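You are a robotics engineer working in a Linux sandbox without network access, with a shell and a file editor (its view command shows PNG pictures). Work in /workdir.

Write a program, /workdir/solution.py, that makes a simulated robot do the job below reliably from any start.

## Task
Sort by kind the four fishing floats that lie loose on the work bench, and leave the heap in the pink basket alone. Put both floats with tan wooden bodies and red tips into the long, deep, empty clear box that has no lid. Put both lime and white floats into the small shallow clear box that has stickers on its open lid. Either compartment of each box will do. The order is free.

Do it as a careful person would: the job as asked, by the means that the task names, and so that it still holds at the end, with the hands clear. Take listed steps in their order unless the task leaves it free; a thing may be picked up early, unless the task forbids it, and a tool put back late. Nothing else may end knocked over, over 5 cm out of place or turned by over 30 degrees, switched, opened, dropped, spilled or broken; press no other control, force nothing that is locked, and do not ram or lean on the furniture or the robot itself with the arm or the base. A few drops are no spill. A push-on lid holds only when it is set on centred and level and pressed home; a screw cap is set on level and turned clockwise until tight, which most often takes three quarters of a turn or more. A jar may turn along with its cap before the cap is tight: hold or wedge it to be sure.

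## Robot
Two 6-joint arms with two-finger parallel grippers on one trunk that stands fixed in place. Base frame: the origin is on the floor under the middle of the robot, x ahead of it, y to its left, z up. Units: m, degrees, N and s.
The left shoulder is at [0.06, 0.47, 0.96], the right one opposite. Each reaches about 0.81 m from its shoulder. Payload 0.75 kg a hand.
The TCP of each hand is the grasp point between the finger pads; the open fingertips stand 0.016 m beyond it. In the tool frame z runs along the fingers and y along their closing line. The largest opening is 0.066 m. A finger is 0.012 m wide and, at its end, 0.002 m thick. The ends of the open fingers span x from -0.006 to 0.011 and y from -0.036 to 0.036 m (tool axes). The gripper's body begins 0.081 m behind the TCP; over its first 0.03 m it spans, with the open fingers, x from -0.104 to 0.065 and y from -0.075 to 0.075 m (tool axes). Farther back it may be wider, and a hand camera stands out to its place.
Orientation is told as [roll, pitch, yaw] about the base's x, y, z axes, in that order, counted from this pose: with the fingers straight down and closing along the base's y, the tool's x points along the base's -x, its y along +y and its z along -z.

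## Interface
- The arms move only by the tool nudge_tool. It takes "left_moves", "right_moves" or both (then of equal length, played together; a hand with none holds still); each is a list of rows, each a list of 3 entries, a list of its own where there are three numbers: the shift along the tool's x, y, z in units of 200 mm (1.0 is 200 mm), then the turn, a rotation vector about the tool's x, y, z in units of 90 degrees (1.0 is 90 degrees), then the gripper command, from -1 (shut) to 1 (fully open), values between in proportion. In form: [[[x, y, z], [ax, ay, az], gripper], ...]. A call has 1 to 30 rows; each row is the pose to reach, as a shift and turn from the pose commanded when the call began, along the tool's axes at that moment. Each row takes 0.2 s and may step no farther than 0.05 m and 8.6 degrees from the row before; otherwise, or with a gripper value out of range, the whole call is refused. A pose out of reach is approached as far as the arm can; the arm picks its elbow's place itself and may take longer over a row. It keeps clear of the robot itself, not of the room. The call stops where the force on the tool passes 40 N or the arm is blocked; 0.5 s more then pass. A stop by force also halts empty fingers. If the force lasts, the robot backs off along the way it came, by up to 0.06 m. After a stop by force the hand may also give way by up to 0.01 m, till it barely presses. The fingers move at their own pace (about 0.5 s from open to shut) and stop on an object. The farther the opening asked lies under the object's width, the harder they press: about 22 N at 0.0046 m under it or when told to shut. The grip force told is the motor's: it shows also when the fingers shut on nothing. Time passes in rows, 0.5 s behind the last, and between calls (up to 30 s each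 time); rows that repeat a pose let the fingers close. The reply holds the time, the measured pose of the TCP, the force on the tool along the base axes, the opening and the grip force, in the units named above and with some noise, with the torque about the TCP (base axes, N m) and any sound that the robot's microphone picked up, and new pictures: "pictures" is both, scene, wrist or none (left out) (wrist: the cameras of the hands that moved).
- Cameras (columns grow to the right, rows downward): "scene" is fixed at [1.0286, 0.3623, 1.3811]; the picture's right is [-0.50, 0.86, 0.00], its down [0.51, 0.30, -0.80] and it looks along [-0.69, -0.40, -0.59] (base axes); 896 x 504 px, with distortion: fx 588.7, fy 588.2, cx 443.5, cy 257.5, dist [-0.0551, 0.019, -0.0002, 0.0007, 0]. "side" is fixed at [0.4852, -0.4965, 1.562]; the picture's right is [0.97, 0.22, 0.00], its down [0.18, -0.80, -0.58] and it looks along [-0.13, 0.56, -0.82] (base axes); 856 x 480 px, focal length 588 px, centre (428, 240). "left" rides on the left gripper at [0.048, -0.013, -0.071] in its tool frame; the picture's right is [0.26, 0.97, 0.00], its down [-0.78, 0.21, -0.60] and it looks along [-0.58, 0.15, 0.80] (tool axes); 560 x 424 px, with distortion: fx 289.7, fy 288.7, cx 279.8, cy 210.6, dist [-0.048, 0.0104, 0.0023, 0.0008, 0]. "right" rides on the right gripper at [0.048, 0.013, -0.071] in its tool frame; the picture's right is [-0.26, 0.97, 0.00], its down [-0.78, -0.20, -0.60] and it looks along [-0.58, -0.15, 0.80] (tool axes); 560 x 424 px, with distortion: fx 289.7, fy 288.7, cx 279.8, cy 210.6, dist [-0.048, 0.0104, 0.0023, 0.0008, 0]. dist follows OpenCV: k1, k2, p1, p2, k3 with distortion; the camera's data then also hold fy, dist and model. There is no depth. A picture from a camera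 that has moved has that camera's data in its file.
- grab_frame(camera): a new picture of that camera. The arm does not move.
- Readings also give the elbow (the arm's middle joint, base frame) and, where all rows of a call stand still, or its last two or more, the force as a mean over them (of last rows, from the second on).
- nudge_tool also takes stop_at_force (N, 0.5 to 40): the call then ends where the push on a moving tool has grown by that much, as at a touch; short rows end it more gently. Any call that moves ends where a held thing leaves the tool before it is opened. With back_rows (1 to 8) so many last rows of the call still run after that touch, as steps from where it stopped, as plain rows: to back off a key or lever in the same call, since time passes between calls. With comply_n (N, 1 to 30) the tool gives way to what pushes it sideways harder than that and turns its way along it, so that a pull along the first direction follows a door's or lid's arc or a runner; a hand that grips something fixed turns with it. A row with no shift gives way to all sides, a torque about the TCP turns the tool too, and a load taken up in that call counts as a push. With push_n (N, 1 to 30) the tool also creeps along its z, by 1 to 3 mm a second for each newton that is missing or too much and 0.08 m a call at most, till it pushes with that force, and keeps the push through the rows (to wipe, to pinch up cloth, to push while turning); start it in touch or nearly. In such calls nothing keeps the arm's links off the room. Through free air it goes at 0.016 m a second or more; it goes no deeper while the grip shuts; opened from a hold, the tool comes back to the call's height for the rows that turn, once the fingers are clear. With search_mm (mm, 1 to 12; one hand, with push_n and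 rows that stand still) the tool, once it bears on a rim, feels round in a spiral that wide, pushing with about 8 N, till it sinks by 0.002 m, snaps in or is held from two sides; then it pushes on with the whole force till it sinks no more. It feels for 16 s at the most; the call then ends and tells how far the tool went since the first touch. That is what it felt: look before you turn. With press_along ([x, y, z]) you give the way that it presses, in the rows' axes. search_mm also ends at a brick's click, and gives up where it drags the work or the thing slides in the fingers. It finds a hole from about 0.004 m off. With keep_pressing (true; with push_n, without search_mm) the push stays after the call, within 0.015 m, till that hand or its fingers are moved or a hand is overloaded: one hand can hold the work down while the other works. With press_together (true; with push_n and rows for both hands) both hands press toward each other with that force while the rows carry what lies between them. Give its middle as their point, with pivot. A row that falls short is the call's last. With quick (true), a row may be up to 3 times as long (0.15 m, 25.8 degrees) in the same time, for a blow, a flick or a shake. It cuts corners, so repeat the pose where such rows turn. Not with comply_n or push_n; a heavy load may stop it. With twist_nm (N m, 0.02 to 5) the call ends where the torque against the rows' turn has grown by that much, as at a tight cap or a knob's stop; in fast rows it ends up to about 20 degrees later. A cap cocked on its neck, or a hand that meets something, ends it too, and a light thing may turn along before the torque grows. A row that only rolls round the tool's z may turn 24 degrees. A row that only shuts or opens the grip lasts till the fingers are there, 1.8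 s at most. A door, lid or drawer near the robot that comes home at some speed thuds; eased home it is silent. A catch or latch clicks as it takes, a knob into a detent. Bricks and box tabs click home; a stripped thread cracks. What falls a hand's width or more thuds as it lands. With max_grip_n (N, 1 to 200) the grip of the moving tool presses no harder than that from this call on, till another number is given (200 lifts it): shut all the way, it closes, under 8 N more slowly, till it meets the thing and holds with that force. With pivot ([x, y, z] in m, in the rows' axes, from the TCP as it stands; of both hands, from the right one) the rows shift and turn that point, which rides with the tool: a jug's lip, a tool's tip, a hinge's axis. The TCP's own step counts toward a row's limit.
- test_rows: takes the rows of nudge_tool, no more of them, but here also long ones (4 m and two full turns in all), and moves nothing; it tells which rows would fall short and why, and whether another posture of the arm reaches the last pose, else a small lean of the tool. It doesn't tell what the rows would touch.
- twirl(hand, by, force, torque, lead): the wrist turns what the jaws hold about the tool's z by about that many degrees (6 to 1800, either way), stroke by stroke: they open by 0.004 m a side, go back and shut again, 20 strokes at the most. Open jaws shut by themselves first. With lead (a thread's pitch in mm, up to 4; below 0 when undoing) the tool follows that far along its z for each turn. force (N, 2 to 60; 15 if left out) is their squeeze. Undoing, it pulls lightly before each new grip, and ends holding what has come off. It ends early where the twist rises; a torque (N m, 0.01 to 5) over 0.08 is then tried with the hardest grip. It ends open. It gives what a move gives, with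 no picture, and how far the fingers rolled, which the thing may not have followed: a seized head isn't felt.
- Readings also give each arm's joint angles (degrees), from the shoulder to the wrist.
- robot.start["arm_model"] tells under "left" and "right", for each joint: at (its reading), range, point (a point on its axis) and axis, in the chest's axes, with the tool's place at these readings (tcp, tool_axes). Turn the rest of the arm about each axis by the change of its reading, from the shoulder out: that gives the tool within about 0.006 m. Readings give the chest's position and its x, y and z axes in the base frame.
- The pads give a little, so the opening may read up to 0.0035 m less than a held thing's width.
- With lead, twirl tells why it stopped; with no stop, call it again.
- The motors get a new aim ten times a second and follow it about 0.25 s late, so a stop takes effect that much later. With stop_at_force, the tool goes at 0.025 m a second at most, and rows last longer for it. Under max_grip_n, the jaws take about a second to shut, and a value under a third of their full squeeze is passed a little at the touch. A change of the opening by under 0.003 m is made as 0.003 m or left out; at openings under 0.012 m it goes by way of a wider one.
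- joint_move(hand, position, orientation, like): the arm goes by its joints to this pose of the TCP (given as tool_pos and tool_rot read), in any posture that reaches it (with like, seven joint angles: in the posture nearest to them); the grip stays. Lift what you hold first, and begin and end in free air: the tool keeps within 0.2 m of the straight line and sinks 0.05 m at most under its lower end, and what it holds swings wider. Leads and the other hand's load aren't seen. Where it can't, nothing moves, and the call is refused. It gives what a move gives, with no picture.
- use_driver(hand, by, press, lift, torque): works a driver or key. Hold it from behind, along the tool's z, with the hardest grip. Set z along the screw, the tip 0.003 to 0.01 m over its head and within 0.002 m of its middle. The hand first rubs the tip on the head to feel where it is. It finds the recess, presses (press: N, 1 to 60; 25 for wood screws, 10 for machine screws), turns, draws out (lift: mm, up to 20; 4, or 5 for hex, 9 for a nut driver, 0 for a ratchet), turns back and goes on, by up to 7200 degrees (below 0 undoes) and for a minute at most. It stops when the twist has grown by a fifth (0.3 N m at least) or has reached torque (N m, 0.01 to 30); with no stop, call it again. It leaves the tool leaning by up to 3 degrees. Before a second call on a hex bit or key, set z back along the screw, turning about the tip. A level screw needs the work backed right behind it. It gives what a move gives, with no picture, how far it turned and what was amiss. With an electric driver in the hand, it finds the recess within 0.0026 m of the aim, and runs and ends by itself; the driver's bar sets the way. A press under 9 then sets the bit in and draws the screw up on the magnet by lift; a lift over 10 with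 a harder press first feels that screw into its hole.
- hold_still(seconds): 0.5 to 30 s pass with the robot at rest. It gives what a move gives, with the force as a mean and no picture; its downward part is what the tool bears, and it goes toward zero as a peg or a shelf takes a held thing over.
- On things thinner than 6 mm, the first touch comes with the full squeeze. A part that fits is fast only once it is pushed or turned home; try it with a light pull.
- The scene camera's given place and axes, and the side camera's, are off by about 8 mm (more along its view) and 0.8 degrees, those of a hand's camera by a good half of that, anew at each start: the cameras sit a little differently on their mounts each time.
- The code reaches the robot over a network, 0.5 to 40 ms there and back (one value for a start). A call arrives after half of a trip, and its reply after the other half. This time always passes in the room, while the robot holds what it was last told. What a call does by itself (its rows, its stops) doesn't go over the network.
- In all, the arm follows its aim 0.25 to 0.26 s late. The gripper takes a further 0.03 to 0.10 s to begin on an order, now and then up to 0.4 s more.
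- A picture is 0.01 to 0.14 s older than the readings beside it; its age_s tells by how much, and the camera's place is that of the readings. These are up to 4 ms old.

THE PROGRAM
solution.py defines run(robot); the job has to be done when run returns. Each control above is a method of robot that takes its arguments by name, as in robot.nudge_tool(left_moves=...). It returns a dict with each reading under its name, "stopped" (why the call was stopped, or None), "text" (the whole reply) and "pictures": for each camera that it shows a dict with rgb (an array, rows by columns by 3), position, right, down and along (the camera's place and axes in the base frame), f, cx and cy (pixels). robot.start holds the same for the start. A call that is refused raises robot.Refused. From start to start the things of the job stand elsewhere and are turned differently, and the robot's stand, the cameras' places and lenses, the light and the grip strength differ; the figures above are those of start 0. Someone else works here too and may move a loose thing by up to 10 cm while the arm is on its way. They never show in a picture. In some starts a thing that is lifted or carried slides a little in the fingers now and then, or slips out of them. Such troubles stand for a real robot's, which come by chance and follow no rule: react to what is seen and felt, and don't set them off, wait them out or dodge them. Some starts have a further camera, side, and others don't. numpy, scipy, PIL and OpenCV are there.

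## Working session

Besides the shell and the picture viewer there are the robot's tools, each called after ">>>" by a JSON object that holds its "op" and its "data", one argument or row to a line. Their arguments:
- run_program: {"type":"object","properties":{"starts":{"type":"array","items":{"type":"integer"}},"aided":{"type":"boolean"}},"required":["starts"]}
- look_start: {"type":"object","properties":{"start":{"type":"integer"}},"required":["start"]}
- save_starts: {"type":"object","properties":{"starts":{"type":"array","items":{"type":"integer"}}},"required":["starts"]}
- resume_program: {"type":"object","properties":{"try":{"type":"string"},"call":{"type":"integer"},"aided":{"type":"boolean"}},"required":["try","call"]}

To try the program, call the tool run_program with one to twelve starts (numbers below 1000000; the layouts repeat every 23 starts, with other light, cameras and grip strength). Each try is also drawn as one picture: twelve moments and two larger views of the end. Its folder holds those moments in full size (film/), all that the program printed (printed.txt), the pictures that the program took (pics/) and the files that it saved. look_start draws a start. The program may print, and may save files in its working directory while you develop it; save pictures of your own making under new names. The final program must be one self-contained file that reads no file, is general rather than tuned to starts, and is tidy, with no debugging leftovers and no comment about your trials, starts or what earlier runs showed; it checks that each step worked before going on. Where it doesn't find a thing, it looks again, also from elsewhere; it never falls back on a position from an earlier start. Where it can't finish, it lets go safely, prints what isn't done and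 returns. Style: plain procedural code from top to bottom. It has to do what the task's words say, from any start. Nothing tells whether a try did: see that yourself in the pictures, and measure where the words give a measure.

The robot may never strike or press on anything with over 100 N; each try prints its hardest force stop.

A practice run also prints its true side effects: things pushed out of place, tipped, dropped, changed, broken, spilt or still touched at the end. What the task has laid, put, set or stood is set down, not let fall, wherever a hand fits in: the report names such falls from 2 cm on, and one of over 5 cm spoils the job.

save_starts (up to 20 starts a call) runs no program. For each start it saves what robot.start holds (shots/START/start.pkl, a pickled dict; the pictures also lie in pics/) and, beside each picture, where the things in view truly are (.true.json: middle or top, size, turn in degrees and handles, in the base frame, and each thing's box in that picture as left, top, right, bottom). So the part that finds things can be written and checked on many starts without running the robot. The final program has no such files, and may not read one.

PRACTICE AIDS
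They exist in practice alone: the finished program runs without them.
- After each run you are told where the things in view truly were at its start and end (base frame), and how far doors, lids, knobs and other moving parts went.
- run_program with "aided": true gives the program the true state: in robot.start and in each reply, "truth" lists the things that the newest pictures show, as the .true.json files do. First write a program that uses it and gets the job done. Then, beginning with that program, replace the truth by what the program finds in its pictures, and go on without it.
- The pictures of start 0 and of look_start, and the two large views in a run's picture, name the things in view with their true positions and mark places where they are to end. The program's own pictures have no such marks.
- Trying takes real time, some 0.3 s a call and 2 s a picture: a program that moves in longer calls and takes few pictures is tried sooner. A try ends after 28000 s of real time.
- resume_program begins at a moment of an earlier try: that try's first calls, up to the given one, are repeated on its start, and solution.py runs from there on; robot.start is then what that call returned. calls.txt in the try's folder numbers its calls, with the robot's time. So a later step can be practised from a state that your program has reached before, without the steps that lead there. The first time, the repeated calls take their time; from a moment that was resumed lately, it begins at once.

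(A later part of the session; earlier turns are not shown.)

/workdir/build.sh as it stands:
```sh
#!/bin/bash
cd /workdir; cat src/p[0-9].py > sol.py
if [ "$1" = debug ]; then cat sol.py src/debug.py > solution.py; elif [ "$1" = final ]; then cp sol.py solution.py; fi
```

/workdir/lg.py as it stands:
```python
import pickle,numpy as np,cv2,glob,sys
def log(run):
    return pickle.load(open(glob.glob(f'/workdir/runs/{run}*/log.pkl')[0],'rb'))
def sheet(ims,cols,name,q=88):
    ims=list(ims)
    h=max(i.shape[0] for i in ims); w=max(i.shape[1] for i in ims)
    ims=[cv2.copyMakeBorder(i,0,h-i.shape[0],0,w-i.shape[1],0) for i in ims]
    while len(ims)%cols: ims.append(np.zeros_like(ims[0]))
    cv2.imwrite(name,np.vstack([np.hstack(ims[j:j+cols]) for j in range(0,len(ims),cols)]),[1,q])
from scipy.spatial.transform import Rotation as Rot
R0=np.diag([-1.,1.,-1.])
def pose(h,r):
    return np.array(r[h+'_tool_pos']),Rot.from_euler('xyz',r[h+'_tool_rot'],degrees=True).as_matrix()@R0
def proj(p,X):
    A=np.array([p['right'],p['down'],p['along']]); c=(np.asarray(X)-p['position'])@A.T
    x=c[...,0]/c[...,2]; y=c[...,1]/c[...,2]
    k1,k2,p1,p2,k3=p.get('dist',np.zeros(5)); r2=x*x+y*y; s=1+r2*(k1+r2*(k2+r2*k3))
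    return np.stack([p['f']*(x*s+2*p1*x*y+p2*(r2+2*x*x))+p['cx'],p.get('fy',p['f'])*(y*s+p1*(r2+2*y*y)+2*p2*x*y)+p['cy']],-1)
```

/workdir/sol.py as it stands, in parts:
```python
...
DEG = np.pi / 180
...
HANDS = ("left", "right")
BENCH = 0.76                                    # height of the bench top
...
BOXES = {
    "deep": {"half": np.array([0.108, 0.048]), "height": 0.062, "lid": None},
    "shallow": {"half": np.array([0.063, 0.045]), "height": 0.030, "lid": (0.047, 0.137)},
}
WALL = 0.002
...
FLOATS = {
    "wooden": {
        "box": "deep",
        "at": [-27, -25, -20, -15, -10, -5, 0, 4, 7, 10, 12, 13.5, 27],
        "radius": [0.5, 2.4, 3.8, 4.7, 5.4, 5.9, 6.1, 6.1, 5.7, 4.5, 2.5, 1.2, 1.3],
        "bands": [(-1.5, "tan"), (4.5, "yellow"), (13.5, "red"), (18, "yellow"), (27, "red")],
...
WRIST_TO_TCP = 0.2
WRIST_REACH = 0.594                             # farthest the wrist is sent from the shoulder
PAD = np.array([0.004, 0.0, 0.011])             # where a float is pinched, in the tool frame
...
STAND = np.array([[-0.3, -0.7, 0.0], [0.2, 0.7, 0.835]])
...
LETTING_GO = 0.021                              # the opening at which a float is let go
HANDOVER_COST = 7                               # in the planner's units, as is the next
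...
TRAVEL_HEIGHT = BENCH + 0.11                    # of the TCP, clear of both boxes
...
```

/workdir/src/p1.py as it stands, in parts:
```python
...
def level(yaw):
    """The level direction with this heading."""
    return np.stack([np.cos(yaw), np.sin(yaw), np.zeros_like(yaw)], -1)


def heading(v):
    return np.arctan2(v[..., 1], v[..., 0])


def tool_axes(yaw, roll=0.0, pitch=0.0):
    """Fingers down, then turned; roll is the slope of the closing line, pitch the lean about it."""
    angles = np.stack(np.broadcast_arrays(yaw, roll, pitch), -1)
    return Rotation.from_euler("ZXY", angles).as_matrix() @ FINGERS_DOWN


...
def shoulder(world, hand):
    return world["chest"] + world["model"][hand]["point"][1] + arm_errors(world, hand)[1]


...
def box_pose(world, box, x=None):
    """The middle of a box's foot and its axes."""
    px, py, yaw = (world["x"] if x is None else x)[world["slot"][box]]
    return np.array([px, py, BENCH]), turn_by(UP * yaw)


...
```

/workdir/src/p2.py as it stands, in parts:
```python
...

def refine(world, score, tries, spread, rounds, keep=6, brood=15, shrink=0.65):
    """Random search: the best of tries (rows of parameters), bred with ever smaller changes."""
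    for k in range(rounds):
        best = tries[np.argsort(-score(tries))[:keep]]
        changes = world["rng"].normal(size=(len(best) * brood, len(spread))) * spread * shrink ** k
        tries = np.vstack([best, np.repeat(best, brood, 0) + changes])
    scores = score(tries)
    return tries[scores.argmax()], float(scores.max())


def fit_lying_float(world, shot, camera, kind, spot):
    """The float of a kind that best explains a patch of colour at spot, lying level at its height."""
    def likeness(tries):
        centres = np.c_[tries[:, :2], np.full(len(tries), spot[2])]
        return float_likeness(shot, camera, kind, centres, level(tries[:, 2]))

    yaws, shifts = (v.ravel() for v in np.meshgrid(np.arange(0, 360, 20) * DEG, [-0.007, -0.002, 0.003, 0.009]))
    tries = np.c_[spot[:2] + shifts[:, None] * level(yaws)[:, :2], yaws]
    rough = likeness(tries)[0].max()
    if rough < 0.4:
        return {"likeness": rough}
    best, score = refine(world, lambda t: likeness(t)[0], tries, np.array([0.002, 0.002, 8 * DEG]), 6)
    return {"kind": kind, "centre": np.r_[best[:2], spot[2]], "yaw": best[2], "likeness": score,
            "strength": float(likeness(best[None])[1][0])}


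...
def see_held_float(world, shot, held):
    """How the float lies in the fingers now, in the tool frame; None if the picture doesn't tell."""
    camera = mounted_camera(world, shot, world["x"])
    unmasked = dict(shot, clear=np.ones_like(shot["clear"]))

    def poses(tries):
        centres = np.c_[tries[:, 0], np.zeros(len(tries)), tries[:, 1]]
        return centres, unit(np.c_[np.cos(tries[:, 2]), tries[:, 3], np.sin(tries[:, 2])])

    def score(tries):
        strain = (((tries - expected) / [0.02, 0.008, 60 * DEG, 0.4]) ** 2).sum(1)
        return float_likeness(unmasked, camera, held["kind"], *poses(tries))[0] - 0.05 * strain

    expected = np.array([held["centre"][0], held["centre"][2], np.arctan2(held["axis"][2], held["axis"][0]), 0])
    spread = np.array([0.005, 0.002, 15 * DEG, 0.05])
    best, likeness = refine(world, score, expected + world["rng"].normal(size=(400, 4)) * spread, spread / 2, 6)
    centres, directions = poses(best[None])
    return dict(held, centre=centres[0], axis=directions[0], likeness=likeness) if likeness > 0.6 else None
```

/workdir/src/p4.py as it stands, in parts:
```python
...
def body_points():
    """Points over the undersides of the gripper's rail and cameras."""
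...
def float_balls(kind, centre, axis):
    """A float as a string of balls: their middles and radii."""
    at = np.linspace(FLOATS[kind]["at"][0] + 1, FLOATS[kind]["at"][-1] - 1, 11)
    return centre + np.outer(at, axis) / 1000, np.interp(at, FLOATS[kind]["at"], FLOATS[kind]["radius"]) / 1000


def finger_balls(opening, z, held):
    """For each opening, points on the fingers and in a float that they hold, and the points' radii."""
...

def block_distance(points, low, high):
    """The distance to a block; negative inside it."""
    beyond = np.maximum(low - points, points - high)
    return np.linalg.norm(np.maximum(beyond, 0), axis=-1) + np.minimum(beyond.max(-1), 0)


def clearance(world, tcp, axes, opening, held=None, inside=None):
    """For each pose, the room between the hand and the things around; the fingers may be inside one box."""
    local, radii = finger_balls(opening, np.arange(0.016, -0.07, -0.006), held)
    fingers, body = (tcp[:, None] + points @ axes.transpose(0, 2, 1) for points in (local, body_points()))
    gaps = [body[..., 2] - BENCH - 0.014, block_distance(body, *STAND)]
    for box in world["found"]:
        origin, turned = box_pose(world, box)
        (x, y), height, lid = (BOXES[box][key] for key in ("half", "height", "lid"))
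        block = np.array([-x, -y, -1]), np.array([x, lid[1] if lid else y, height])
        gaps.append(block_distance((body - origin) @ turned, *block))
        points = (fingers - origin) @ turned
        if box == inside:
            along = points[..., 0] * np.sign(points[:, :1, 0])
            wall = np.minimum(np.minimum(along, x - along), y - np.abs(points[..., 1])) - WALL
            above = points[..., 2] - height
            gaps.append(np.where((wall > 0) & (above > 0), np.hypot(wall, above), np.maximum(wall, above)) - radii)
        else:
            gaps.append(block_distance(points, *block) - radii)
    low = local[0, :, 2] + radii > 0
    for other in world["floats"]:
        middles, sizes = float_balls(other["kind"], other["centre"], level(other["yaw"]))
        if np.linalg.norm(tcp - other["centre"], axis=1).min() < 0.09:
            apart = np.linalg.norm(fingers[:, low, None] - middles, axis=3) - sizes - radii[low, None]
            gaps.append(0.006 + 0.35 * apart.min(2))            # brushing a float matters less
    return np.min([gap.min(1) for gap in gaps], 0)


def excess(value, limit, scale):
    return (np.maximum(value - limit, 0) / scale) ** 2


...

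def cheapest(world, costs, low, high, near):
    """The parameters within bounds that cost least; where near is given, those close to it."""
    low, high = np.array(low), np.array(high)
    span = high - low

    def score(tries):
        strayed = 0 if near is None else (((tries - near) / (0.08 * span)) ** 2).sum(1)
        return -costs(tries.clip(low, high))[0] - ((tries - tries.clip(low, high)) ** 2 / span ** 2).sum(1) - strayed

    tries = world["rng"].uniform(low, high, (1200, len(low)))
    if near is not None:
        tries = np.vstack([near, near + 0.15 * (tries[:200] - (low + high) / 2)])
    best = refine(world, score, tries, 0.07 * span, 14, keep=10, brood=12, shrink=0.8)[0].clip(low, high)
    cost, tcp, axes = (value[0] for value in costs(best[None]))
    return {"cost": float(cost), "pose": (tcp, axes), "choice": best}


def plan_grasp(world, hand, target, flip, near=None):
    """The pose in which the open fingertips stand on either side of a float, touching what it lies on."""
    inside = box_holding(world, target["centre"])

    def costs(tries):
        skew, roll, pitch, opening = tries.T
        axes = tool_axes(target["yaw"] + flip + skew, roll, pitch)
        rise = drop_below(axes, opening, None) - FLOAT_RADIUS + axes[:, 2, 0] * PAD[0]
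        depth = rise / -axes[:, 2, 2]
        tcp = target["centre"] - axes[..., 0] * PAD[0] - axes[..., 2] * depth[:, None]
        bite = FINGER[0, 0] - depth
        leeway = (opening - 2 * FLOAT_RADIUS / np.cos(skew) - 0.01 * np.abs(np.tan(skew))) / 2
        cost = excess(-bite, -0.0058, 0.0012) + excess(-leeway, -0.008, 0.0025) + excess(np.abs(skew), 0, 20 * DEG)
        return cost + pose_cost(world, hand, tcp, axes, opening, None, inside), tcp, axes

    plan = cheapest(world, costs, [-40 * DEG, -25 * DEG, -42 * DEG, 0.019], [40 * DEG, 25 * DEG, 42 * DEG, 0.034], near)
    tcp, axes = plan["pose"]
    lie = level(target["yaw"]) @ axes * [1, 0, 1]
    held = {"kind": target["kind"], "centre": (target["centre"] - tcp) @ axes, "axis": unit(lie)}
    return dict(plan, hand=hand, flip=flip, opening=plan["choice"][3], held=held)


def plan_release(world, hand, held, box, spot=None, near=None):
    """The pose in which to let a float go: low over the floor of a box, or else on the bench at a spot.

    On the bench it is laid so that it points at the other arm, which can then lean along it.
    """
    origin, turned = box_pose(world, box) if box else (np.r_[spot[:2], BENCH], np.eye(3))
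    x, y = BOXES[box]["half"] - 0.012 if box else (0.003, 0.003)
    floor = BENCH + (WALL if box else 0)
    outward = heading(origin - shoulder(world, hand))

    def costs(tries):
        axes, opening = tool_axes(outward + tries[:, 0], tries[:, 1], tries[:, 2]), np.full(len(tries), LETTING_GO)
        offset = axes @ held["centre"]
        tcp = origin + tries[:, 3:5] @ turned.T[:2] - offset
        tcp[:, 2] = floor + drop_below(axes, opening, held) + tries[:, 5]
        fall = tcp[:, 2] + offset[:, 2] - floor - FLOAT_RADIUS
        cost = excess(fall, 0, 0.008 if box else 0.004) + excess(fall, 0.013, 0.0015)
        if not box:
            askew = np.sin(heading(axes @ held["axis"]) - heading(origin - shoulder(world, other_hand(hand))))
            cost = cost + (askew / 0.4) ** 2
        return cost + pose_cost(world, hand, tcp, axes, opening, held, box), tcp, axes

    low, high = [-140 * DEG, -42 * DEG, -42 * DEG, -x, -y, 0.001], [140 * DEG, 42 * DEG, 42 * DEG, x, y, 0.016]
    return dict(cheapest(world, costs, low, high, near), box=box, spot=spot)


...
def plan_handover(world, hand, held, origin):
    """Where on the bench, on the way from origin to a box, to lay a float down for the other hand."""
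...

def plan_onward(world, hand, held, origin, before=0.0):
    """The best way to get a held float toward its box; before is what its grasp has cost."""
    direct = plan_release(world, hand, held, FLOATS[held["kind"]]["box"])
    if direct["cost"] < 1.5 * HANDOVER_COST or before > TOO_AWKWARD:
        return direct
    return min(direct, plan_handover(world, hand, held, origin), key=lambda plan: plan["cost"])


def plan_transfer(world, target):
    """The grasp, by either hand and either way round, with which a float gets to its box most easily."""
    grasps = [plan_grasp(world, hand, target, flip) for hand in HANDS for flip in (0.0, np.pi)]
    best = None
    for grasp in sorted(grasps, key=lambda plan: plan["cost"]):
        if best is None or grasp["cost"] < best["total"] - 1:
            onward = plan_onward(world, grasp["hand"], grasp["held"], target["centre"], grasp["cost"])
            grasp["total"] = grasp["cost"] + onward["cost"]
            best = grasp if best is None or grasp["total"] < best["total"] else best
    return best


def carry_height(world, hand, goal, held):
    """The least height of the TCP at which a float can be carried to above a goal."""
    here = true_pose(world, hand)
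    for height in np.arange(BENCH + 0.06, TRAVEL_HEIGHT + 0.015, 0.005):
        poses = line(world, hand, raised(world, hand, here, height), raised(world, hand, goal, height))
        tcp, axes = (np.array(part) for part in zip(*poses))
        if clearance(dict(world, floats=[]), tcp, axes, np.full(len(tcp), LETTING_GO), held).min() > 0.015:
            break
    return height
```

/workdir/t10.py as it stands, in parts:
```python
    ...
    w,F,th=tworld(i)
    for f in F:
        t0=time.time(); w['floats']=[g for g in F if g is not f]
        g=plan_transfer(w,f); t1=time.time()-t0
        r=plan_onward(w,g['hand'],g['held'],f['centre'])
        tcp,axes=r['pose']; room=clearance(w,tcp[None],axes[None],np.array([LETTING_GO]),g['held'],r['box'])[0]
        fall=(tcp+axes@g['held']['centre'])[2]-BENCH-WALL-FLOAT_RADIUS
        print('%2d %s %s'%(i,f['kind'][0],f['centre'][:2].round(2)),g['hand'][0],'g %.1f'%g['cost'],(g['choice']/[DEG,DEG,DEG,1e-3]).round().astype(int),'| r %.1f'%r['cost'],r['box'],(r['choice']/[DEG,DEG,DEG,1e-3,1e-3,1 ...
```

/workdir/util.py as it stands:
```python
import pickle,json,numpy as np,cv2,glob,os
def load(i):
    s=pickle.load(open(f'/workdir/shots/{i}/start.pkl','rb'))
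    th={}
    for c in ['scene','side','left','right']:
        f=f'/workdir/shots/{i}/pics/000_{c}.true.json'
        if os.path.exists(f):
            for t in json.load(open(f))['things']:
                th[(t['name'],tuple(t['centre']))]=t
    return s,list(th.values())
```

```bash
cd /workdir && python3 - <<'EOF'
s=open('src/p2.py').read()
old=s[s.index("def refine("):s.index("def fit_lying_float")]
new='''def refine(world, score, tries, spread, rounds, strains=6, brood=15, shrink=0.65):
    """Random search: the best tries (rows of parameters) are each bred with ever smaller changes."""
    scores = score(tries)
    order = np.argsort(-scores)[:strains]
    tries, scores = tries[order], scores[order]
    for k in range(rounds):
        young = tries[:, None] + world["rng"].normal(size=(len(tries), brood, len(spread))) * spread * shrink ** k
        marks = score(young.reshape(-1, len(spread))).reshape(len(tries), brood)
        better = marks.max(1) > scores
        tries[better] = young[np.arange(len(tries)), marks.argmax(1)][better]
        scores = np.maximum(scores, marks.max(1))
    order = np.argsort(-scores)
    return tries[order], scores[order]


'''
s=s.replace(old,new)
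s=s.replace('''    best, score = refine(world, lambda t: likeness(t)[0], tries, np.array([0.002, 0.002, 8 * DEG]), 6)
''','''    tries, scores = refine(world, lambda t: likeness(t)[0], tries, np.array([0.002, 0.002, 8 * DEG]), 7, 3, 30)
    best, score = tries[0], float(scores[0])
''')
s=s.replace('''    best, likeness = refine(world, score, expected + world["rng"].normal(size=(400, 4)) * spread, spread / 2, 6)
    centres, directions = poses(best[None])
    return dict(held, centre=centres[0], axis=directions[0], likeness=likeness) if likeness > 0.6 else None
''','''    tries, scores = refine(world, score, expected + world["rng"].normal(size=(400, 4)) * spread, spread / 2, 7, 4, 30)
    centres, directions = poses(tries)
    return dict(held, centre=centres[0], axis=directions[0], likeness=scores[0]) if scores[0] > 0.6 else None
''')
open('src/p2.py','w').write(s)

s=open('src/p4.py').read()
old=s[s.index("def block_distance("):s.index("def excess(")]
new='''def block_distance(points, low, high):
    """The distance of points, given as (pose, xyz, point), to a block; negative inside it."""
    beyond = np.maximum(low[:, None] - points, points - high[:, None])
    return np.sqrt((np.maximum(beyond, 0) ** 2).sum(1)) + np.minimum(beyond.max(1), 0)


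def clearance(world, tcp, axes, opening, held=None, inside=None):
    """For each pose, the room between the hand and the things around; the fingers may be inside one box."""
    local, radii = finger_balls(opening, np.r_[np.arange(0.016, -0.045, -0.007), -0.052, -0.065], held)
    fingers, body = tcp[..., None] + axes @ local.transpose(0, 2, 1), tcp[..., None] + axes @ body_points().T
    gaps = [body[:, 2] - BENCH - 0.014, block_distance(body, *STAND)]
    for box in world["found"]:
        origin, turned = box_pose(world, box)
        if np.linalg.norm(tcp - origin, axis=1).min() > 0.3:
            continue
        (x, y), height, lid = (BOXES[box][key] for key in ("half", "height", "lid"))
        block = np.array([-x, -y, -1]), np.array([x, lid[1] if lid else y, height])
        gaps.append(block_distance(turned.T @ (body - origin[:, None]), *block))
        points = turned.T @ (fingers - origin[:, None])
        if box == inside:
            along = points[:, 0] * np.sign(points[:, 0, :1])
            wall = np.minimum(np.minimum(along, x - along), y - np.abs(points[:, 1])) - WALL
            above = points[:, 2] - height
            gaps.append(np.where((wall > 0) & (above > 0), np.hypot(wall, above), np.maximum(wall, above)) - radii)
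        else:
            gaps.append(block_distance(points, *block) - radii)
    low = local[0, :, 2] + radii > 0
    for other in world["floats"]:
        if np.linalg.norm(tcp - other["centre"], axis=1).min() < 0.09:
            for middle, size in zip(*float_balls(other["kind"], other["centre"], level(other["yaw"]))):
                apart = np.sqrt(((fingers[:, :, low] - middle[:, None]) ** 2).sum(1)) - size - radii[low]
                gaps.append(0.006 + 0.35 * apart)               # brushing a float matters less
    return np.min([gap.min(1) for gap in gaps], 0)


'''
s=s.replace(old,new)
old=s[s.index("    tries = world[\"rng\"].uniform(low, high, (1200"):s.index("    cost, tcp, axes = (value[0]")]
new='''    if near is None:
        tries = refine(world, score, world["rng"].uniform(low, high, (1500, len(low))), 0.08 * span, 9, 24, 14, 0.82)[0]
    else:
        tries = np.array([near] * 3)
    best = refine(world, score, tries, 0.035 * span, 12, 3, 40, 0.82)[0][0].clip(low, high)
'''
s=s.replace(old,new)
old=s[s.index("def plan_onward("):s.index("def carry_height")]
new='''def plan_transfer(world, target):
    """The grasp, by either hand and either way round, and the release that bring a float on most easily."""
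    home = FLOATS[target["kind"]]["box"]
    grasps = sorted((plan_grasp(world, hand, target, flip) for hand in HANDS for flip in (0.0, np.pi)),
                    key=lambda plan: plan["cost"])
    best, least = None, np.inf
    for handover in (False, True):
        for grasp in grasps:
            if grasp["cost"] + handover * (HANDOVER_COST + 3) < least:
                hand, held = grasp["hand"], grasp["held"]
                release = (plan_handover(world, hand, held, target["centre"]) if handover
                           else plan_release(world, hand, held, home))
                if grasp["cost"] + release["cost"] < least:
                    best, least = (grasp, release), grasp["cost"] + release["cost"]
    return best


'''
s=s.replace(old,new)
open('src/p4.py','w').write(s)
s=open('t10.py').read()
s=s.replace("g=plan_transfer(w,f); t1","g,r=plan_transfer(w,f); t1").replace("        r=plan_onward(w,g['hand'],g['held'],f['centre'])\n","        again=[round(plan_release(w,g['hand'],g['held'],r['box'],r['spot'])['cost'],1) for _ in range(3)]\n").replace("'%.1fs'%t1,","'%.1fs'%t1,again,").replace("    for f in F:\n        t0","    for f in F:\n        t0")
open('t10.py','w').write(s)
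EOF
./build.sh; export OMP_NUM_THREADS=1; (python3 t10.py 0 12 > o1.txt & python3 t10.py 12 23 > o2.txt; wait); cat o1.txt o2.txt | grep -v 'r [012]\.'
```

```text
 0 w [0.61 0.2 ] l g 0.5 [  2   0 -14  30] | r 3.3 deep [-10   1 -29  59  13   2] room 6 fall 5 1.2s [3.9, 3.7, 5.7]
 0 w [0.51 0.13] l g 0.4 [ 0 -1 -7 28] | r 4.7 deep [-10  -1 -30  49  14   6] room 7 fall 11 1.2s [3.6, 3.7, 3.6]
 1 w [0.57 0.17] l g 0.9 [ -7   0 -15  30] | r 3.5 deep [-11   0 -29  58  13   3] room 6 fall 4 1.1s [6.5, 4.7, 5.7]
 1 w [0.44 0.14] l g 0.3 [-1  1  1 33] | r 3.9 deep [-11   5 -30  56  14   2] room 8 fall 10 1.3s [4.5, 7.2, 5.3]
 2 w [0.56 0.21] l g 0.0 [ 0 -1 -3 31] | r 3.4 deep [-11   2 -30  51  14   1] room 7 fall 8 1.1s [6.2, 5.4, 4.1]
 2 w [0.51 0.13] l g 0.2 [-1 -2  0 29] | r 4.5 deep [-10   2 -30  57  14   4] room 8 fall 12 1.2s [3.6, 8.2, 4.2]
 3 w [0.61 0.21] l g 3.2 [ 18   0 -25  32] | r 4.8 deep [ -8   9 -29  44  13   2] room 5 fall 4 1.0s [3.9, 4.6, 4.1]
 3 w [0.5 0.2] l g 0.1 [ 1  0  1 31] | r 3.9 deep [-11   4 -30  47  14   2] room 8 fall 10 1.2s [3.7, 9.4, 5.2]
 4 w [0.58 0.17] l g 3.0 [-12   0 -27  30] | r 4.5 deep [ -9  -1 -28 -62 -12   9] room 6 fall 9 1.3s [3.9, 5.3, 4.6]
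 4 w [0.49 0.11] l g 0.1 [-1 -2  1 29] | r 5.6 deep [ -5  14 -28 -35 -10   6] room 7 fall 13 1.6s [3.4, 4.5, 3.9]
 5 w [0.53 0.11] l g 6.6 [ 5 12  0 23] | r 3.7 deep [-10   6 -29  47  15   1] room 7 fall 9 1.2s [4.4, 4.4, 3.7]
 5 w [0.41 0.1 ] l g 0.0 [ 0  0  0 31] | r 3.9 deep [-10   5 -30  54  14   3] room 8 fall 10 1.9s [3.9, 4.2, 5.9]
 7 w [0.63 0.33] l g 0.1 [ 0  0 -9 31] | r 5.5 deep [-12   7 -32  47  15   2] room 5 fall 7 1.7s [5.9, 5.1, 4.7]
 7 w [0.61 0.25] l g 0.5 [-1  0 10 30] | r 5.1 deep [-15   5 -32  55  16   1] room 8 fall 13 1.4s [5.3, 5.5, 5.6]
 7 l [0.52 0.05] l g 2.1 [ 14   0 -21  34] | r 11.7 None [-91  19  -4  -3   2   1] room 18 fall 2 3.1s [1.6, 1.6, 1.6]
 8 w [0.66 0.26] l g 1.0 [  3   0 -19  30] | r 6.8 deep [-13   8 -31  52  13  11] room 6 fall 14 0.8s [6.2, 6.4, 5.2]
 8 w [0.53 0.24] l g 0.2 [ 1  0  1 31] | r 5.3 deep [-15   2 -33  54  16   4] room 7 fall 13 1.0s [5.2, 4.7, 4.9]
 8 l [0.43 0.09] l g 0.0 [ 0  0  0 30] | r 4.9 shallow [ 13   0 -33  32  -9   6] room 7 fall 12 1.5s [5.0, 5.0, 4.9]
 9 w [0.57 0.26] l g 0.1 [-1  0  1 32] | r 3.6 deep [-10   3 -30  56  14   1] room 8 fall 9 1.6s [5.8, 4.6, 3.6]
 9 w [0.56 0.19] l g 0.2 [-1  1 -5 29] | r 3.9 deep [-10  -2 -31  61  15   2] room 7 fall 8 1.6s [3.8, 3.9, 4.4]
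 9 l [0.48 0.03] l g 1.5 [  6   0 -19  30] | r 3.1 shallow [ 10 -11 -26  28   9   6] room 8 fall 9 0.9s [3.0, 2.9, 3.7]
10 w [0.6  0.23] l g 0.5 [ 0  3  0 29] | r 5.2 deep [-14   8 -31  54  15   4] room 7 fall 13 1.4s [4.4, 4.7, 5.5]
10 w [0.51 0.17] l g 0.0 [ 0  0  0 31] | r 4.6 deep [-14   3 -33  51  16   1] room 7 fall 10 1.4s [5.2, 4.7, 4.9]
10 l [0.51 0.06] l g 1.2 [ -3   0 -15  28] | r 14.5 shallow [-12  11 -42 -21  18   9] room 3 fall 14 4.6s [15.0, 15.5, 15.8]
11 w [0.64 0.23] l g 1.5 [ 10   0 -20  32] | r 4.8 deep [-11   3 -29  58  13   9] room 6 fall 10 0.9s [4.3, 4.7, 4.1]
11 w [0.5  0.16] l g 0.1 [ 1  0  0 32] | r 4.2 deep [-10   0 -31  59  15   3] room 8 fall 11 1.4s [4.5, 9.3, 5.2]
12 w [0.59 0.21] l g 0.2 [  0   0 -10  29] | r 4.3 deep [-14   9 -27 -45 -12   9] room 8 fall 12 1.3s [3.3, 3.2, 3.7]
12 w [0.53 0.2 ] l g 0.7 [-1 -2 -2 29] | r 4.1 deep [-15   9 -27 -50 -12   6] room 9 fall 11 1.5s [3.2, 3.6, 3.3]
13 w [0.57 0.23] l g 0.1 [-1 -1 -3 29] | r 3.3 deep [-11   2 -30  51  14   1] room 7 fall 8 1.6s [4.9, 5.7, 4.1]
13 w [0.56 0.15] l g 1.3 [-10   0 -17  31] | r 4.5 deep [-11  -4 -30  53  13   6] room 6 fall 8 1.3s [3.9, 4.9, 4.4]
14 w [0.64 0.23] l g 0.8 [ -3   0 -18  29] | r 3.5 deep [-10   0 -29  58  13   3] room 6 fall 4 0.7s [3.8, 4.0, 3.7]
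14 w [0.48 0.16] l g 0.1 [ 0  0  1 29] | r 4.8 deep [ -9   6 -29  54  14   5] room 8 fall 13 1.0s [5.4, 4.5, 5.4]
17 w [0.67 0.26] l g 2.2 [ 12   0 -25  34] | r 5.0 deep [-11   3 -29  59  13   9] room 6 fall 10 1.2s [4.2, 4.0, 4.3]
17 w [0.59 0.18] l g 4.2 [-19   0 -32  32] | r 4.5 deep [-11   0 -29  59  13   7] room 6 fall 7 1.0s [4.0, 4.4, 4.6]
18 w [0.57 0.16] l g 0.9 [  9   0 -15  30] | r 3.3 deep [-11   0 -29  58  13   3] room 6 fall 4 1.0s [5.9, 4.7, 5.7]
18 w [0.42 0.12] l g 0.1 [ 0  0  0 30] | r 4.2 deep [-10   0 -31  58  15   3] room 8 fall 11 1.6s [9.3, 4.2, 7.1]
19 w [0.6  0.28] l g 0.3 [ 0  1  5 29] | r 7.7 deep [-13  20 -33  39  18   1] room 5 fall 12 1.0s [5.6, 5.2, 5.5]
19 w [0.48 0.18] l g 0.1 [-1  0  1 30] | r 5.2 deep [-14   1 -35  55  17   2] room 7 fall 12 1.3s [6.2, 8.1, 5.8]
19 l [0.42 0.11] l g 0.3 [ 0 -2  0 29] | r 10.3 None [-81   6   0  -1   2   1] room 24 fall -0 4.2s [0.4, 0.4, 0.4]
20 w [0.54 0.21] l g 1.6 [ 2 -2  0 28] | r 3.6 deep [-11   4 -30  53  14   1] room 8 fall 9 1.3s [8.2, 4.1, 4.2]
20 w [0.5  0.22] l g 1.0 [ 1 -2  0 29] | r 3.8 deep [-11   0 -30  51  15   2] room 7 fall 10 1.3s [3.9, 8.8, 4.0]
21 w [0.66 0.24] l g 1.0 [  1   0 -19  32] | r 18.6 deep [-13   3 -42  48  20   8] room 1 fall 14 6.4s [15.4, 15.5, 17.0]
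21 w [0.52 0.14] l g 0.0 [ 0 -1 -4 29] | r 16.6 deep [-16   0 -42  60  20   5] room 4 fall 16 6.5s [12.3, 12.7, 15.3]
21 l [0.51 0.03] l g 0.7 [ -1   0 -16  33] | r 7.1 shallow [  7   6 -42 -28  19   6] room 6 fall 13 1.6s [7.0, 7.0, 7.0]
22 w [0.64 0.26] l g 2.1 [ 15   0 -21  32] | r 6.2 deep [ -4   6 -31 -43 -14   2] room 5 fall 4 1.5s [5.2, 6.6, 4.7]
22 w [0.59 0.2 ] l g 0.3 [  0   0 -10  29] | r 8.8 deep [ -8   0 -27 -63  -1  11] room 5 fall 14 1.2s [4.7, 4.3, 4.2]
22 l [0.48 0.11] l g 0.0 [ 0  0  0 31] | r 13.8 None [-84   0  -1  -1  -2   1] room 35 fall -1 2.8s [0.2, 0.2, 0.2]
```

```bash
cd /workdir && python3 -c "import scipy,cv2,numpy;print(scipy.__version__,cv2.__version__,numpy.__version__)"; python3 - <<'EOF'
s=open('src/p4.py').read()
old=s[s.index("def cheapest("):s.index("def plan_grasp")]
new='''def cheapest(world, costs, low, high, near):
    """The parameters within bounds that cost least, by differential evolution; with near, those close to it."""
    rng, span, size = world["rng"], np.subtract(high, low), 48

    def cost_of(tries):
        return costs(tries)[0] + (0 if near is None else (((tries - near) / (0.1 * span)) ** 2).sum(1))

    if near is None:
        tries = rng.uniform(low, high, (1500, len(span)))
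        tries = refine(world, lambda t: -cost_of(t.clip(low, high)), tries, 0.08 * span, 6, size, 8, 0.85)[0]
    else:
        tries = np.vstack([near, near + 0.04 * span * rng.normal(size=(size - 1, len(span)))])
    tries = tries.clip(low, high)
    marks = cost_of(tries)
    for _ in range(45):
        leaders, (a, b) = tries[rng.choice(np.argsort(marks)[:8], size)], tries[rng.integers(size, size=(2, size))]
        young = (tries + rng.uniform(0.4, 0.9, (size, 1)) * (leaders - tries + a - b)).clip(low, high)
        new = cost_of(young)
        tries[new < marks], marks = young[new < marks], np.minimum(marks, new)
    best = tries[marks.argmin()]
    cost, tcp, axes = (value[0] for value in costs(best[None]))
    return {"cost": float(cost), "pose": (tcp, axes), "choice": best}


'''
s=s.replace(old,new)
s=s.replace("low, high = [-140 * DEG, -42 * DEG, -42 * DEG, -x, -y, 0.001], [140 * DEG, 42 * DEG, 42 * DEG, x, y, 0.016]","low, high = [-140 * DEG, -45 * DEG, -47 * DEG, -x, -y, 0.001], [140 * DEG, 45 * DEG, 47 * DEG, x, y, 0.02]")
open('src/p4.py','w').write(s)
EOF
./build.sh; export OMP_NUM_THREADS=1; (python3 t10.py 0 12 > o1.txt & python3 t10.py 12 23 > o2.txt; wait); cat o1.txt o2.txt | grep -v 'r [012]\.'
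```

```text
1.16.1 4.12.0 2.3.5
 0 w [0.61 0.2 ] l g 0.5 [  2   0 -14  32] | r 5.9 deep [-11   8 -30  49  14  10] room 6 fall 13 1.3s [4.1, 3.5, 4.9]
 0 w [0.51 0.13] l g 0.5 [ 0  1  6 28] | r 4.7 deep [ -9   6 -30  46  15   2] room 8 fall 12 1.4s [4.8, 5.1, 15.4]
 1 w [0.57 0.17] l g 0.9 [ -7   0 -15  30] | r 5.5 deep [ -8  11 -30  46  13  10] room 7 fall 13 1.3s [7.9, 4.8, 4.3]
 1 w [0.44 0.14] l g 0.3 [-1  1  1 34] | r 4.3 deep [-11  -1 -32  58  15   2] room 7 fall 11 1.9s [4.5, 6.3, 4.3]
 2 w [0.56 0.21] l g 0.6 [10  0  6 31] | r 4.3 deep [-10   5 -30  45  15   1] room 8 fall 12 1.4s [8.5, 4.4, 4.2]
 2 w [0.51 0.13] l g 0.2 [-1 -2  0 29] | r 3.7 deep [-10  -1 -31  57  15   1] room 7 fall 9 1.5s [3.6, 3.7, 14.0]
 3 w [0.61 0.21] l g 3.2 [ 18   0 -24  32] | r 4.7 deep [-11   9 -28  53  12   6] room 6 fall 8 1.1s [5.3, 5.4, 4.9]
 3 w [0.5 0.2] l g 0.1 [ 1  0  1 34] | r 3.8 deep [-11   2 -31  57  15   1] room 8 fall 10 1.3s [5.0, 3.8, 5.6]
 4 w [0.58 0.17] l g 2.9 [-13   0 -26  31] | r 4.9 deep [ -9   6 -29 -53 -12   9] room 6 fall 10 1.4s [3.8, 4.6, 4.4]
 4 w [0.49 0.11] l g 0.1 [ 0  2  1 29] | r 4.1 deep [-10  -4 -30 -62 -14   2] room 7 fall 11 2.0s [3.5, 4.8, 3.5]
 5 w [0.53 0.11] l g 6.6 [ 5 12  0 23] | r 3.8 deep [-10   9 -29  44  14   2] room 7 fall 9 1.4s [3.9, 4.8, 5.5]
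 5 w [0.41 0.1 ] l g 0.0 [ 0  0  0 34] | r 3.6 deep [-11   2 -30  52  14   1] room 8 fall 9 2.3s [6.0, 4.9, 4.8]
 6 w [0.58 0.3 ] l g 0.1 [ 0  0  0 34] | r 4.0 deep [  2  -1 -29  61 -13   3] room 7 fall 11 1.2s [3.1, 4.2, 3.8]
 7 w [0.63 0.33] l g 0.1 [ 0  0 -9 30] | r 7.5 deep [-11   3 -35  45  17   3] room 4 fall 9 1.7s [6.0, 5.4, 5.3]
 7 w [0.61 0.25] l g 0.3 [ -2   0 -11  31] | r 5.7 deep [-15   2 -33  58  15   6] room 6 fall 11 1.5s [6.8, 5.1, 10.0]
 7 l [0.52 0.05] l g 2.1 [ 15   0 -21  34] | r 11.3 shallow [  7   1 -44 -31 -13  10] room 4 fall 14 3.0s [10.5, 10.5, 13.2]
 8 w [0.66 0.26] l g 1.0 [  3   0 -19  30] | r 8.7 deep [ -9  21 -30  36  11   7] room 4 fall 12 1.0s [9.3, 6.0, 7.8]
 8 w [0.53 0.24] l g 0.2 [ 1  0  1 34] | r 4.6 deep [-14   0 -33  57  16   1] room 7 fall 11 1.2s [6.2, 4.4, 5.8]
 8 l [0.43 0.09] l g 0.0 [ 0  0  0 34] | r 4.9 shallow [  7  -5 -36  29  -3   5] room 7 fall 12 1.9s [4.9, 4.9, 4.9]
 9 w [0.57 0.26] l g 0.2 [ 1  0  1 29] | r 4.6 deep [-11   2 -31  56  15   4] room 7 fall 12 1.8s [7.0, 3.6, 4.5]
 9 w [0.56 0.19] l g 0.2 [-1  1 -5 29] | r 4.9 deep [-12  -3 -32  66  15   1] room 6 fall 8 1.8s [4.7, 4.9, 8.0]
 9 l [0.48 0.03] l g 1.5 [  5   0 -18  29] | r 3.1 shallow [  9 -12 -25  29  10   5] room 7 fall 8 1.0s [4.3, 3.6, 3.2]
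10 w [0.6  0.23] l g 0.5 [ 0  3  0 29] | r 5.4 deep [-14   7 -33  42  16   3] room 7 fall 12 1.5s [17.1, 4.3, 9.3]
10 w [0.51 0.17] l g 0.0 [ 0  0  0 34] | r 4.6 deep [-14   2 -33  58  16   1] room 7 fall 11 1.6s [5.9, 4.9, 6.1]
10 l [0.51 0.06] l g 1.2 [ -2   0 -15  28] | r 13.5 shallow [-13   7 -44 -22  14   8] room 3 fall 14 4.8s [13.8, 13.8, 13.6]
11 w [0.64 0.23] l g 1.5 [ 10   0 -20  33] | r 8.3 deep [ -3  14 -32  37  14   7] room 4 fall 10 1.1s [4.9, 5.4, 5.9]
11 w [0.5  0.16] l g 0.1 [ 0  0  1 34] | r 4.0 deep [-11  -2 -30  52  14   2] room 7 fall 10 1.5s [4.9, 4.0, 15.0]
12 w [0.59 0.21] l g 0.2 [ 0  0 -9 29] | r 3.0 deep [-17   4 -28 -56 -13   3] room 7 fall 7 1.3s [4.7, 3.2, 3.6]
12 w [0.53 0.2 ] l g 0.7 [-1 -2 -2 29] | r 3.2 deep [-18   4 -28 -57 -14   1] room 8 fall 8 1.6s [3.6, 6.3, 3.6]
13 w [0.57 0.23] l g 0.2 [ 1  1  3 29] | r 4.4 deep [ -9   8 -29  48  14   3] room 8 fall 12 1.6s [4.7, 4.5, 11.9]
13 w [0.56 0.15] l g 1.3 [ -9   0 -18  30] | r 5.4 deep [ -8  10 -29  48  14   7] room 6 fall 9 1.4s [6.6, 4.5, 6.1]
14 w [0.64 0.23] l g 0.8 [ -2   0 -18  29] | r 5.3 deep [-11   7 -31  50  13   8] room 6 fall 10 0.9s [5.3, 4.7, 4.7]
14 w [0.48 0.16] l g 0.2 [-1  0  1 34] | r 3.7 deep [-11   1 -30  51  15   1] room 8 fall 9 1.2s [3.8, 3.6, 7.0]
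16 w [0.64 0.25] l g 1.5 [  9   0 -20  32] | r 3.7 deep [-11   6 -27  43  12   7] room 7 fall 9 1.0s [3.7, 3.3, 3.4]
16 w [0.48 0.16] l g 0.1 [ 1  0  1 34] | r 3.0 deep [-12   4 -27  50  14   1] room 8 fall 8 1.1s [3.2, 3.7, 4.8]
17 w [0.67 0.26] l g 2.2 [ 12   0 -25  32] | r 6.1 deep [ -6  14 -30  41  12  11] room 7 fall 14 1.3s [5.6, 5.3, 5.9]
17 w [0.59 0.18] l g 4.1 [-18   0 -33  32] | r 6.7 deep [-10   4 -30  49  14   8] room 5 fall 9 1.2s [6.0, 4.8, 10.1]
18 w [0.57 0.16] l g 0.9 [  9   0 -15  30] | r 5.4 deep [-10   8 -28  53  13   8] room 7 fall 11 1.2s [5.9, 4.1, 4.1]
18 w [0.42 0.12] l g 0.3 [-1  1  1 34] | r 3.6 deep [-11   3 -30  57  15   1] room 8 fall 9 2.0s [3.5, 4.1, 4.0]
19 w [0.6  0.28] l g 0.3 [ 0  1  6 29] | r 6.3 deep [-16   5 -34  59  17   2] room 6 fall 13 1.2s [12.6, 5.7, 7.3]
19 w [0.48 0.18] l g 0.1 [ 0  0  1 34] | r 6.7 deep [-11   5 -36  43  18   2] room 6 fall 12 1.5s [8.7, 6.5, 13.3]
19 l [0.42 0.11] l g 0.3 [ 0 -2  0 29] | r 10.1 None [-81   6   0  -3   3   1] room 24 fall -0 5.1s [0.4, 0.4, 0.4]
20 w [0.54 0.21] l g 1.6 [ 2 -2  0 28] | r 4.4 deep [-10   5 -30  53  15   2] room 7 fall 10 1.5s [3.8, 4.1, 4.8]
20 w [0.5  0.22] l g 1.0 [ 1 -2  0 29] | r 4.0 deep [-11  -3 -31  60  15   2] room 7 fall 10 1.4s [4.6, 4.9, 13.5]
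21 w [0.66 0.24] l g 1.0 [  2   0 -19  31] | r 21.7 deep [-122   40   19   65   33    1] room 0 fall 8 6.9s [20.5, 14.4, 25.6]
21 w [0.52 0.14] l g 1.3 [19  0  9 33] | r 11.7 deep [-16  19 -41  47  22   1] room 4 fall 15 7.2s [13.0, 19.7, 18.0]
21 l [0.51 0.03] l g 0.7 [ -1   0 -17  33] | r 6.8 shallow [  1   4 -40 -28  -2   6] room 6 fall 12 2.3s [6.7, 6.8, 6.8]
22 w [0.64 0.26] l g 2.1 [ 16   0 -21  34] | r 10.0 deep [ -7   6 -35 -42 -15  12] room 4 fall 14 4.1s [6.8, 7.8, 6.1]
22 w [0.59 0.2 ] l g 0.3 [  0   0 -10  29] | r 6.5 deep [-10   7 -31 -59 -14   6] room 5 fall 11 1.4s [5.5, 5.1, 8.2]
22 l [0.48 0.11] l g 0.0 [ 0  0  0 34] | r 13.9 None [-84   0  -1  -3  -3   1] room 36 fall -1 3.1s [0.2, 0.2, 0.2]
```

```bash
cd /workdir && python3 - <<'EOF'
s=open('src/p4.py').read()
old=s[s.index("def cheapest("):s.index("def plan_grasp")]
new='''def cheapest(world, costs, low, high, near):
    """The parameters within bounds that cost least; where near is given, those close to it."""
    span = np.subtract(high, low)

    def score(tries):
        strayed = 0 if near is None else (((tries - near) / (0.1 * span)) ** 2).sum(1)
        return -costs(tries.clip(low, high))[0] - (((tries - tries.clip(low, high)) / span) ** 2).sum(1) - strayed

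    if near is None:
        tries = refine(world, score, world["rng"].uniform(low, high, (2000, len(span))), 0.08 * span, 9, 24, 14, 0.82)[0]
    else:
        tries = np.array([near] * 4)
    best = refine(world, score, tries, 0.035 * span, 14, 4, 40, 0.84)[0][0].clip(low, high)
    cost, tcp, axes = (value[0] for value in costs(best[None]))
    return {"cost": float(cost), "pose": (tcp, axes), "choice": best}


def leaning_axes(world, hand, points, spin, sideways, outward):
    """Tool axes for fingertips at these points, leaning outward as told, or farther if reach calls for it."""
    away = points - shoulder(world, hand)
    distance, lever = np.hypot(away[:, 0], away[:, 1]), WRIST_TO_TCP + PAD[2]
    for height in (BENCH + 0.01, TRAVEL_HEIGHT - 0.01):
        under = shoulder(world, hand)[2] - height
        slant = np.hypot(distance, under)
        sine = (slant ** 2 + lever ** 2 - (WRIST_REACH - 0.001) ** 2) / (2 * lever * np.cos(sideways) * slant)
        outward = np.maximum(outward, np.arcsin(sine.clip(-1, 1)) - np.arctan2(under, distance))
    leaned = Rotation.from_euler("ZYX", np.c_[heading(away), -outward, sideways]).as_matrix()
    return leaned @ tool_axes(spin)


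'''
s=s.replace(old,new)
s=s.replace('''    outward = heading(origin - shoulder(world, hand))

    def costs(tries):
        axes, opening = tool_axes(outward + tries[:, 0], tries[:, 1], tries[:, 2]), np.full(len(tries), LETTING_GO)
        offset = axes @ held["centre"]
        tcp = origin + tries[:, 3:5] @ turned.T[:2] - offset
''','''
    def costs(tries):
        points, opening = origin + tries[:, 3:5] @ turned.T[:2], np.full(len(tries), LETTING_GO)
        axes = leaning_axes(world, hand, points, *tries.T[:3])
        offset = axes @ held["centre"]
        tcp = points - offset
''')
s=s.replace("low, high = [-140 * DEG, -45 * DEG, -47 * DEG, -x, -y, 0.001], [140 * DEG, 45 * DEG, 47 * DEG, x, y, 0.02]","low, high = [-140 * DEG, -20 * DEG, -15 * DEG, -x, -y, 0.001], [140 * DEG, 20 * DEG, 25 * DEG, x, y, 0.02]")
s=s.replace('BOXES[box]["half"] - 0.012 if box','BOXES[box]["half"] - 0.014 if box')
open('src/p4.py','w').write(s)
EOF
./build.sh; export OMP_NUM_THREADS=1; (python3 t10.py 0 12 > o1.txt & python3 t10.py 12 23 > o2.txt; wait); cat o1.txt o2.txt | grep -v 'r [012]\.'
```

```text
 0 w [0.61 0.2 ] l g 0.5 [  2   0 -14  30] | r 8.6 deep [-94  -2  -3  69  24   9] room 5 fall 14 1.3s [8.7, 8.7, 8.7]
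 0 w [0.51 0.13] l g 0.4 [ 0 -1 -7 28] | r 8.7 deep [-94  -2  10  69  24   9] room 5 fall 14 1.3s [8.7, 9.2, 8.2]
 1 w [0.57 0.17] l g 0.9 [ -7   0 -15  30] | r 8.6 deep [-94  -2  -1  68  25   9] room 5 fall 14 1.3s [8.6, 8.5, 8.6]
 1 w [0.44 0.14] l g 0.1 [ 0  0  0 30] | r 9.5 deep [-94  -2   5  69  23   8] room 5 fall 14 1.8s [9.5, 8.9, 9.4]
 2 w [0.56 0.21] l g 0.0 [ 0 -1 -3 29] | r 8.9 deep [-94  -2  18  68  24   9] room 5 fall 14 1.5s [9.4, 9.0, 8.9]
 2 w [0.51 0.13] l g 0.2 [ 0  2  0 29] | r 8.7 deep [-94  -3  -8  68  24   9] room 5 fall 14 1.7s [8.9, 8.8, 8.8]
 3 w [0.61 0.21] l g 2.9 [19  0 22 32] | r 8.1 deep [86 -2 12 73 25  9] room 5 fall 14 1.2s [8.1, 8.3, 8.1]
 3 w [0.5 0.2] l g 0.1 [ 1  0  1 33] | r 9.4 deep [-94  -2   7  69  23   8] room 5 fall 14 1.1s [9.5, 9.3, 9.4]
 4 w [0.58 0.17] l g 3.0 [-12   0 -27  30] | r 6.8 deep [ 88  -1 -11 -75 -25   8] room 6 fall 13 1.5s [7.1, 7.0, 7.1]
 4 w [0.49 0.11] l g 0.1 [-1 -1  1 30] | r 7.9 deep [-93  -2  -1 -68 -24   9] room 5 fall 14 1.8s [8.0, 7.9, 8.3]
 5 w [0.53 0.11] l g 6.5 [  5 -12   0  22] | r 7.3 deep [86 -2 12 73 26 10] room 6 fall 14 1.3s [7.3, 7.2, 7.4]
 5 w [0.41 0.1 ] l g 0.0 [ 0  0  0 33] | r 9.3 deep [-94  -2 -15  69  23   9] room 5 fall 14 2.3s [8.7, 9.3, 9.4]
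 7 w [0.63 0.33] l g 0.1 [ 0  0 -9 30] | r 12.0 deep [-108   10   -4   54   30    1] room 3 fall 7 5.4s [12.1, 12.5, 12.9]
 7 w [0.61 0.25] l g 0.5 [ 0  0 10 29] | r 12.4 deep [-106    7   25   61   30    2] room 2 fall 8 8.6s [12.1, 12.8, 12.4]
 7 l [0.52 0.05] l g 2.1 [ 15   0 -21  34] | r 11.7 None [93  6 13 -3  3  1] room 38 fall 1 3.6s [1.6, 1.6, 1.6]
 8 w [0.66 0.26] l g 1.0 [  3   0 -19  30] | r 12.5 deep [-103   13    2   50   29    3] room 3 fall 11 5.1s [13.4, 12.4, 12.6]
 8 w [0.53 0.24] l g 0.2 [ 1  0  1 32] | r 12.6 deep [-109    9   21   47   29    1] room 2 fall 8 6.6s [13.7, 12.8, 12.8]
 9 w [0.57 0.26] l g 0.2 [ 1  0  1 29] | r 9.5 deep [-94  -2   4  68  23   8] room 5 fall 14 1.9s [9.5, 9.6, 9.5]
 9 w [0.56 0.19] l g 0.2 [-1  1 -5 29] | r 8.9 deep [-94  -2   2  69  24   9] room 5 fall 14 1.8s [9.1, 9.4, 9.3]
 9 l [0.48 0.03] l g 1.5 [  5   0 -18  29] | r 3.5 shallow [-140    8   -4   31   -2    1] room 8 fall 9 1.1s [3.5, 3.5, 3.5]
10 w [0.6  0.23] l g 0.5 [ 0  3  0 29] | r 12.4 deep [-104   13   -1   52   29    5] room 3 fall 11 7.1s [13.0, 12.6, 12.2]
10 w [0.51 0.17] l g 0.0 [ 0  0  0 32] | r 12.8 deep [-103    3    1   62   30    1] room 2 fall 7 8.9s [13.2, 12.7, 12.9]
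11 w [0.64 0.23] l g 1.5 [ 10   0 -20  31] | r 8.3 deep [-94  -2  -4  69  25  10] room 5 fall 14 1.2s [8.4, 8.4, 8.2]
11 w [0.5  0.16] l g 0.1 [ 0  0  0 32] | r 9.4 deep [-94  -3 -15  69  24   9] room 5 fall 14 1.6s [9.4, 9.3, 9.0]
12 w [0.59 0.21] l g 0.2 [ 0  0 -9 29] | r 6.6 deep [ 78   9   0 -60 -26   6] room 6 fall 11 1.6s [6.6, 6.6, 6.4]
12 w [0.53 0.2 ] l g 0.4 [ 0  2  2 29] | r 6.6 deep [-99  -5   1 -67 -24   9] room 6 fall 13 1.7s [6.7, 6.7, 6.6]
13 w [0.57 0.23] l g 0.1 [-1 -1 -3 29] | r 8.8 deep [-94  -2  -6  67  24   9] room 5 fall 14 1.8s [9.3, 9.0, 8.9]
13 w [0.56 0.15] l g 1.3 [ -9   0 -18  30] | r 8.3 deep [-94  -2   3  68  25   9] room 5 fall 14 1.5s [8.4, 8.3, 8.4]
14 w [0.64 0.23] l g 0.8 [ -2   0 -18  29] | r 8.5 deep [-94  -2  -4  67  25  10] room 5 fall 14 1.1s [8.4, 8.5, 8.4]
14 w [0.48 0.16] l g 0.1 [ 0  0  1 32] | r 9.4 deep [-94  -3 -15  69  24   9] room 5 fall 14 1.3s [9.5, 9.3, 9.4]
16 w [0.64 0.25] l g 1.5 [  9   0 -20  31] | r 4.8 deep [-94  -2  17  66  25   8] room 7 fall 12 1.0s [4.7, 4.9, 3.3]
16 w [0.48 0.16] l g 0.1 [ 1  0  1 33] | r 5.2 deep [-94  -2 -14  66  24   7] room 7 fall 12 1.2s [5.2, 5.2, 4.1]
17 w [0.67 0.26] l g 2.2 [ 11   0 -25  31] | r 8.0 deep [86 -2 21 75 25  9] room 5 fall 14 1.3s [8.3, 8.3, 7.9]
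17 w [0.59 0.18] l g 3.9 [-17   0  29  31] | r 7.7 deep [ 86  -2 -15  75  25   7] room 5 fall 13 1.2s [7.8, 7.8, 7.7]
18 w [0.57 0.16] l g 0.9 [  9   0 -15  30] | r 8.4 deep [-94  -2  -3  69  24   9] room 5 fall 14 1.2s [8.4, 8.6, 8.7]
18 w [0.42 0.12] l g 0.1 [ 0  0  0 30] | r 9.3 deep [-94  -2   2  69  23   8] room 5 fall 14 2.2s [9.3, 9.3, 9.2]
19 w [0.6  0.28] l g 0.2 [-1 -1 -6 29] | r 15.3 deep [-108   11   14   54   31    4] room 2 fall 11 5.5s [15.8, 15.7, 15.7]
19 w [0.48 0.18] l g 0.1 [-1  0  1 29] | r 15.8 deep [-105    5  -14   50   31    1] room 1 fall 8 6.3s [15.0, 15.8, 15.9]
19 l [0.42 0.11] l g 0.3 [ 0 -2  0 29] | r 10.1 None [-81   1   6  -1   1   1] room 25 fall -0 5.1s [0.4, 0.4, 0.4]
20 w [0.54 0.21] l g 1.4 [ 0  2  1 28] | r 8.9 deep [-94  -2  -6  67  24   9] room 5 fall 14 1.7s [9.5, 9.0, 9.4]
20 w [0.5  0.22] l g 1.0 [ 1 -2  0 29] | r 8.9 deep [-94  -2   8  69  24   9] room 5 fall 14 1.6s [9.2, 9.0, 8.9]
21 w [0.66 0.24] l g 1.0 [  2   0 -19  29] | r 21.6 deep [63 10  7 61 32  6] room 1 fall 13 7.2s [21.5, 21.7, 21.4]
21 w [0.52 0.14] l g 0.0 [ 0 -1 -4 29] | r 21.4 deep [-117    8   -6   52   32    4] room 0 fall 12 7.7s [21.4, 21.2, 21.7]
22 w [0.64 0.26] l g 2.0 [15  0 20 32] | r 10.9 deep [ 89  -1   0 -75 -24  10] room 4 fall 14 6.9s [11.2, 11.3, 11.2]
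22 w [0.59 0.2 ] l g 0.3 [  0   0 -10  29] | r 11.9 deep [-92  -1 -15 -64 -24   9] room 4 fall 14 4.1s [13.4, 12.1, 11.8]
22 l [0.48 0.11] l g 0.0 [ 0  0  0 31] | r 13.7 None [-84  -1   0   1  -3   1] room 34 fall -1 3.5s [0.2, 0.2, 0.2]
```

```bash
cd /workdir && python3 - <<'EOF'
from lg import *
from sol import *
L=log('004')
ims=[]
for n,a,r in L[1:]:
    if 'scene' in r['pictures']:
        p=r['pictures']['scene']; t,A=pose('left',r); u=proj(p,t-A[:,2]*0.06).astype(int)
        im=cv2.copyMakeBorder(p['rgb'][...,::-1].copy(),200,200,200,200,0)
        c=im[u[1]:u[1]+400,u[0]:u[0]+400]
        c=(255*(c/255.)**0.55).astype(np.uint8)
        ims.append(c)
print(len(ims)); sheet(ims[:12],4,'v/prof.jpg')
EOF
```

```text
12
```

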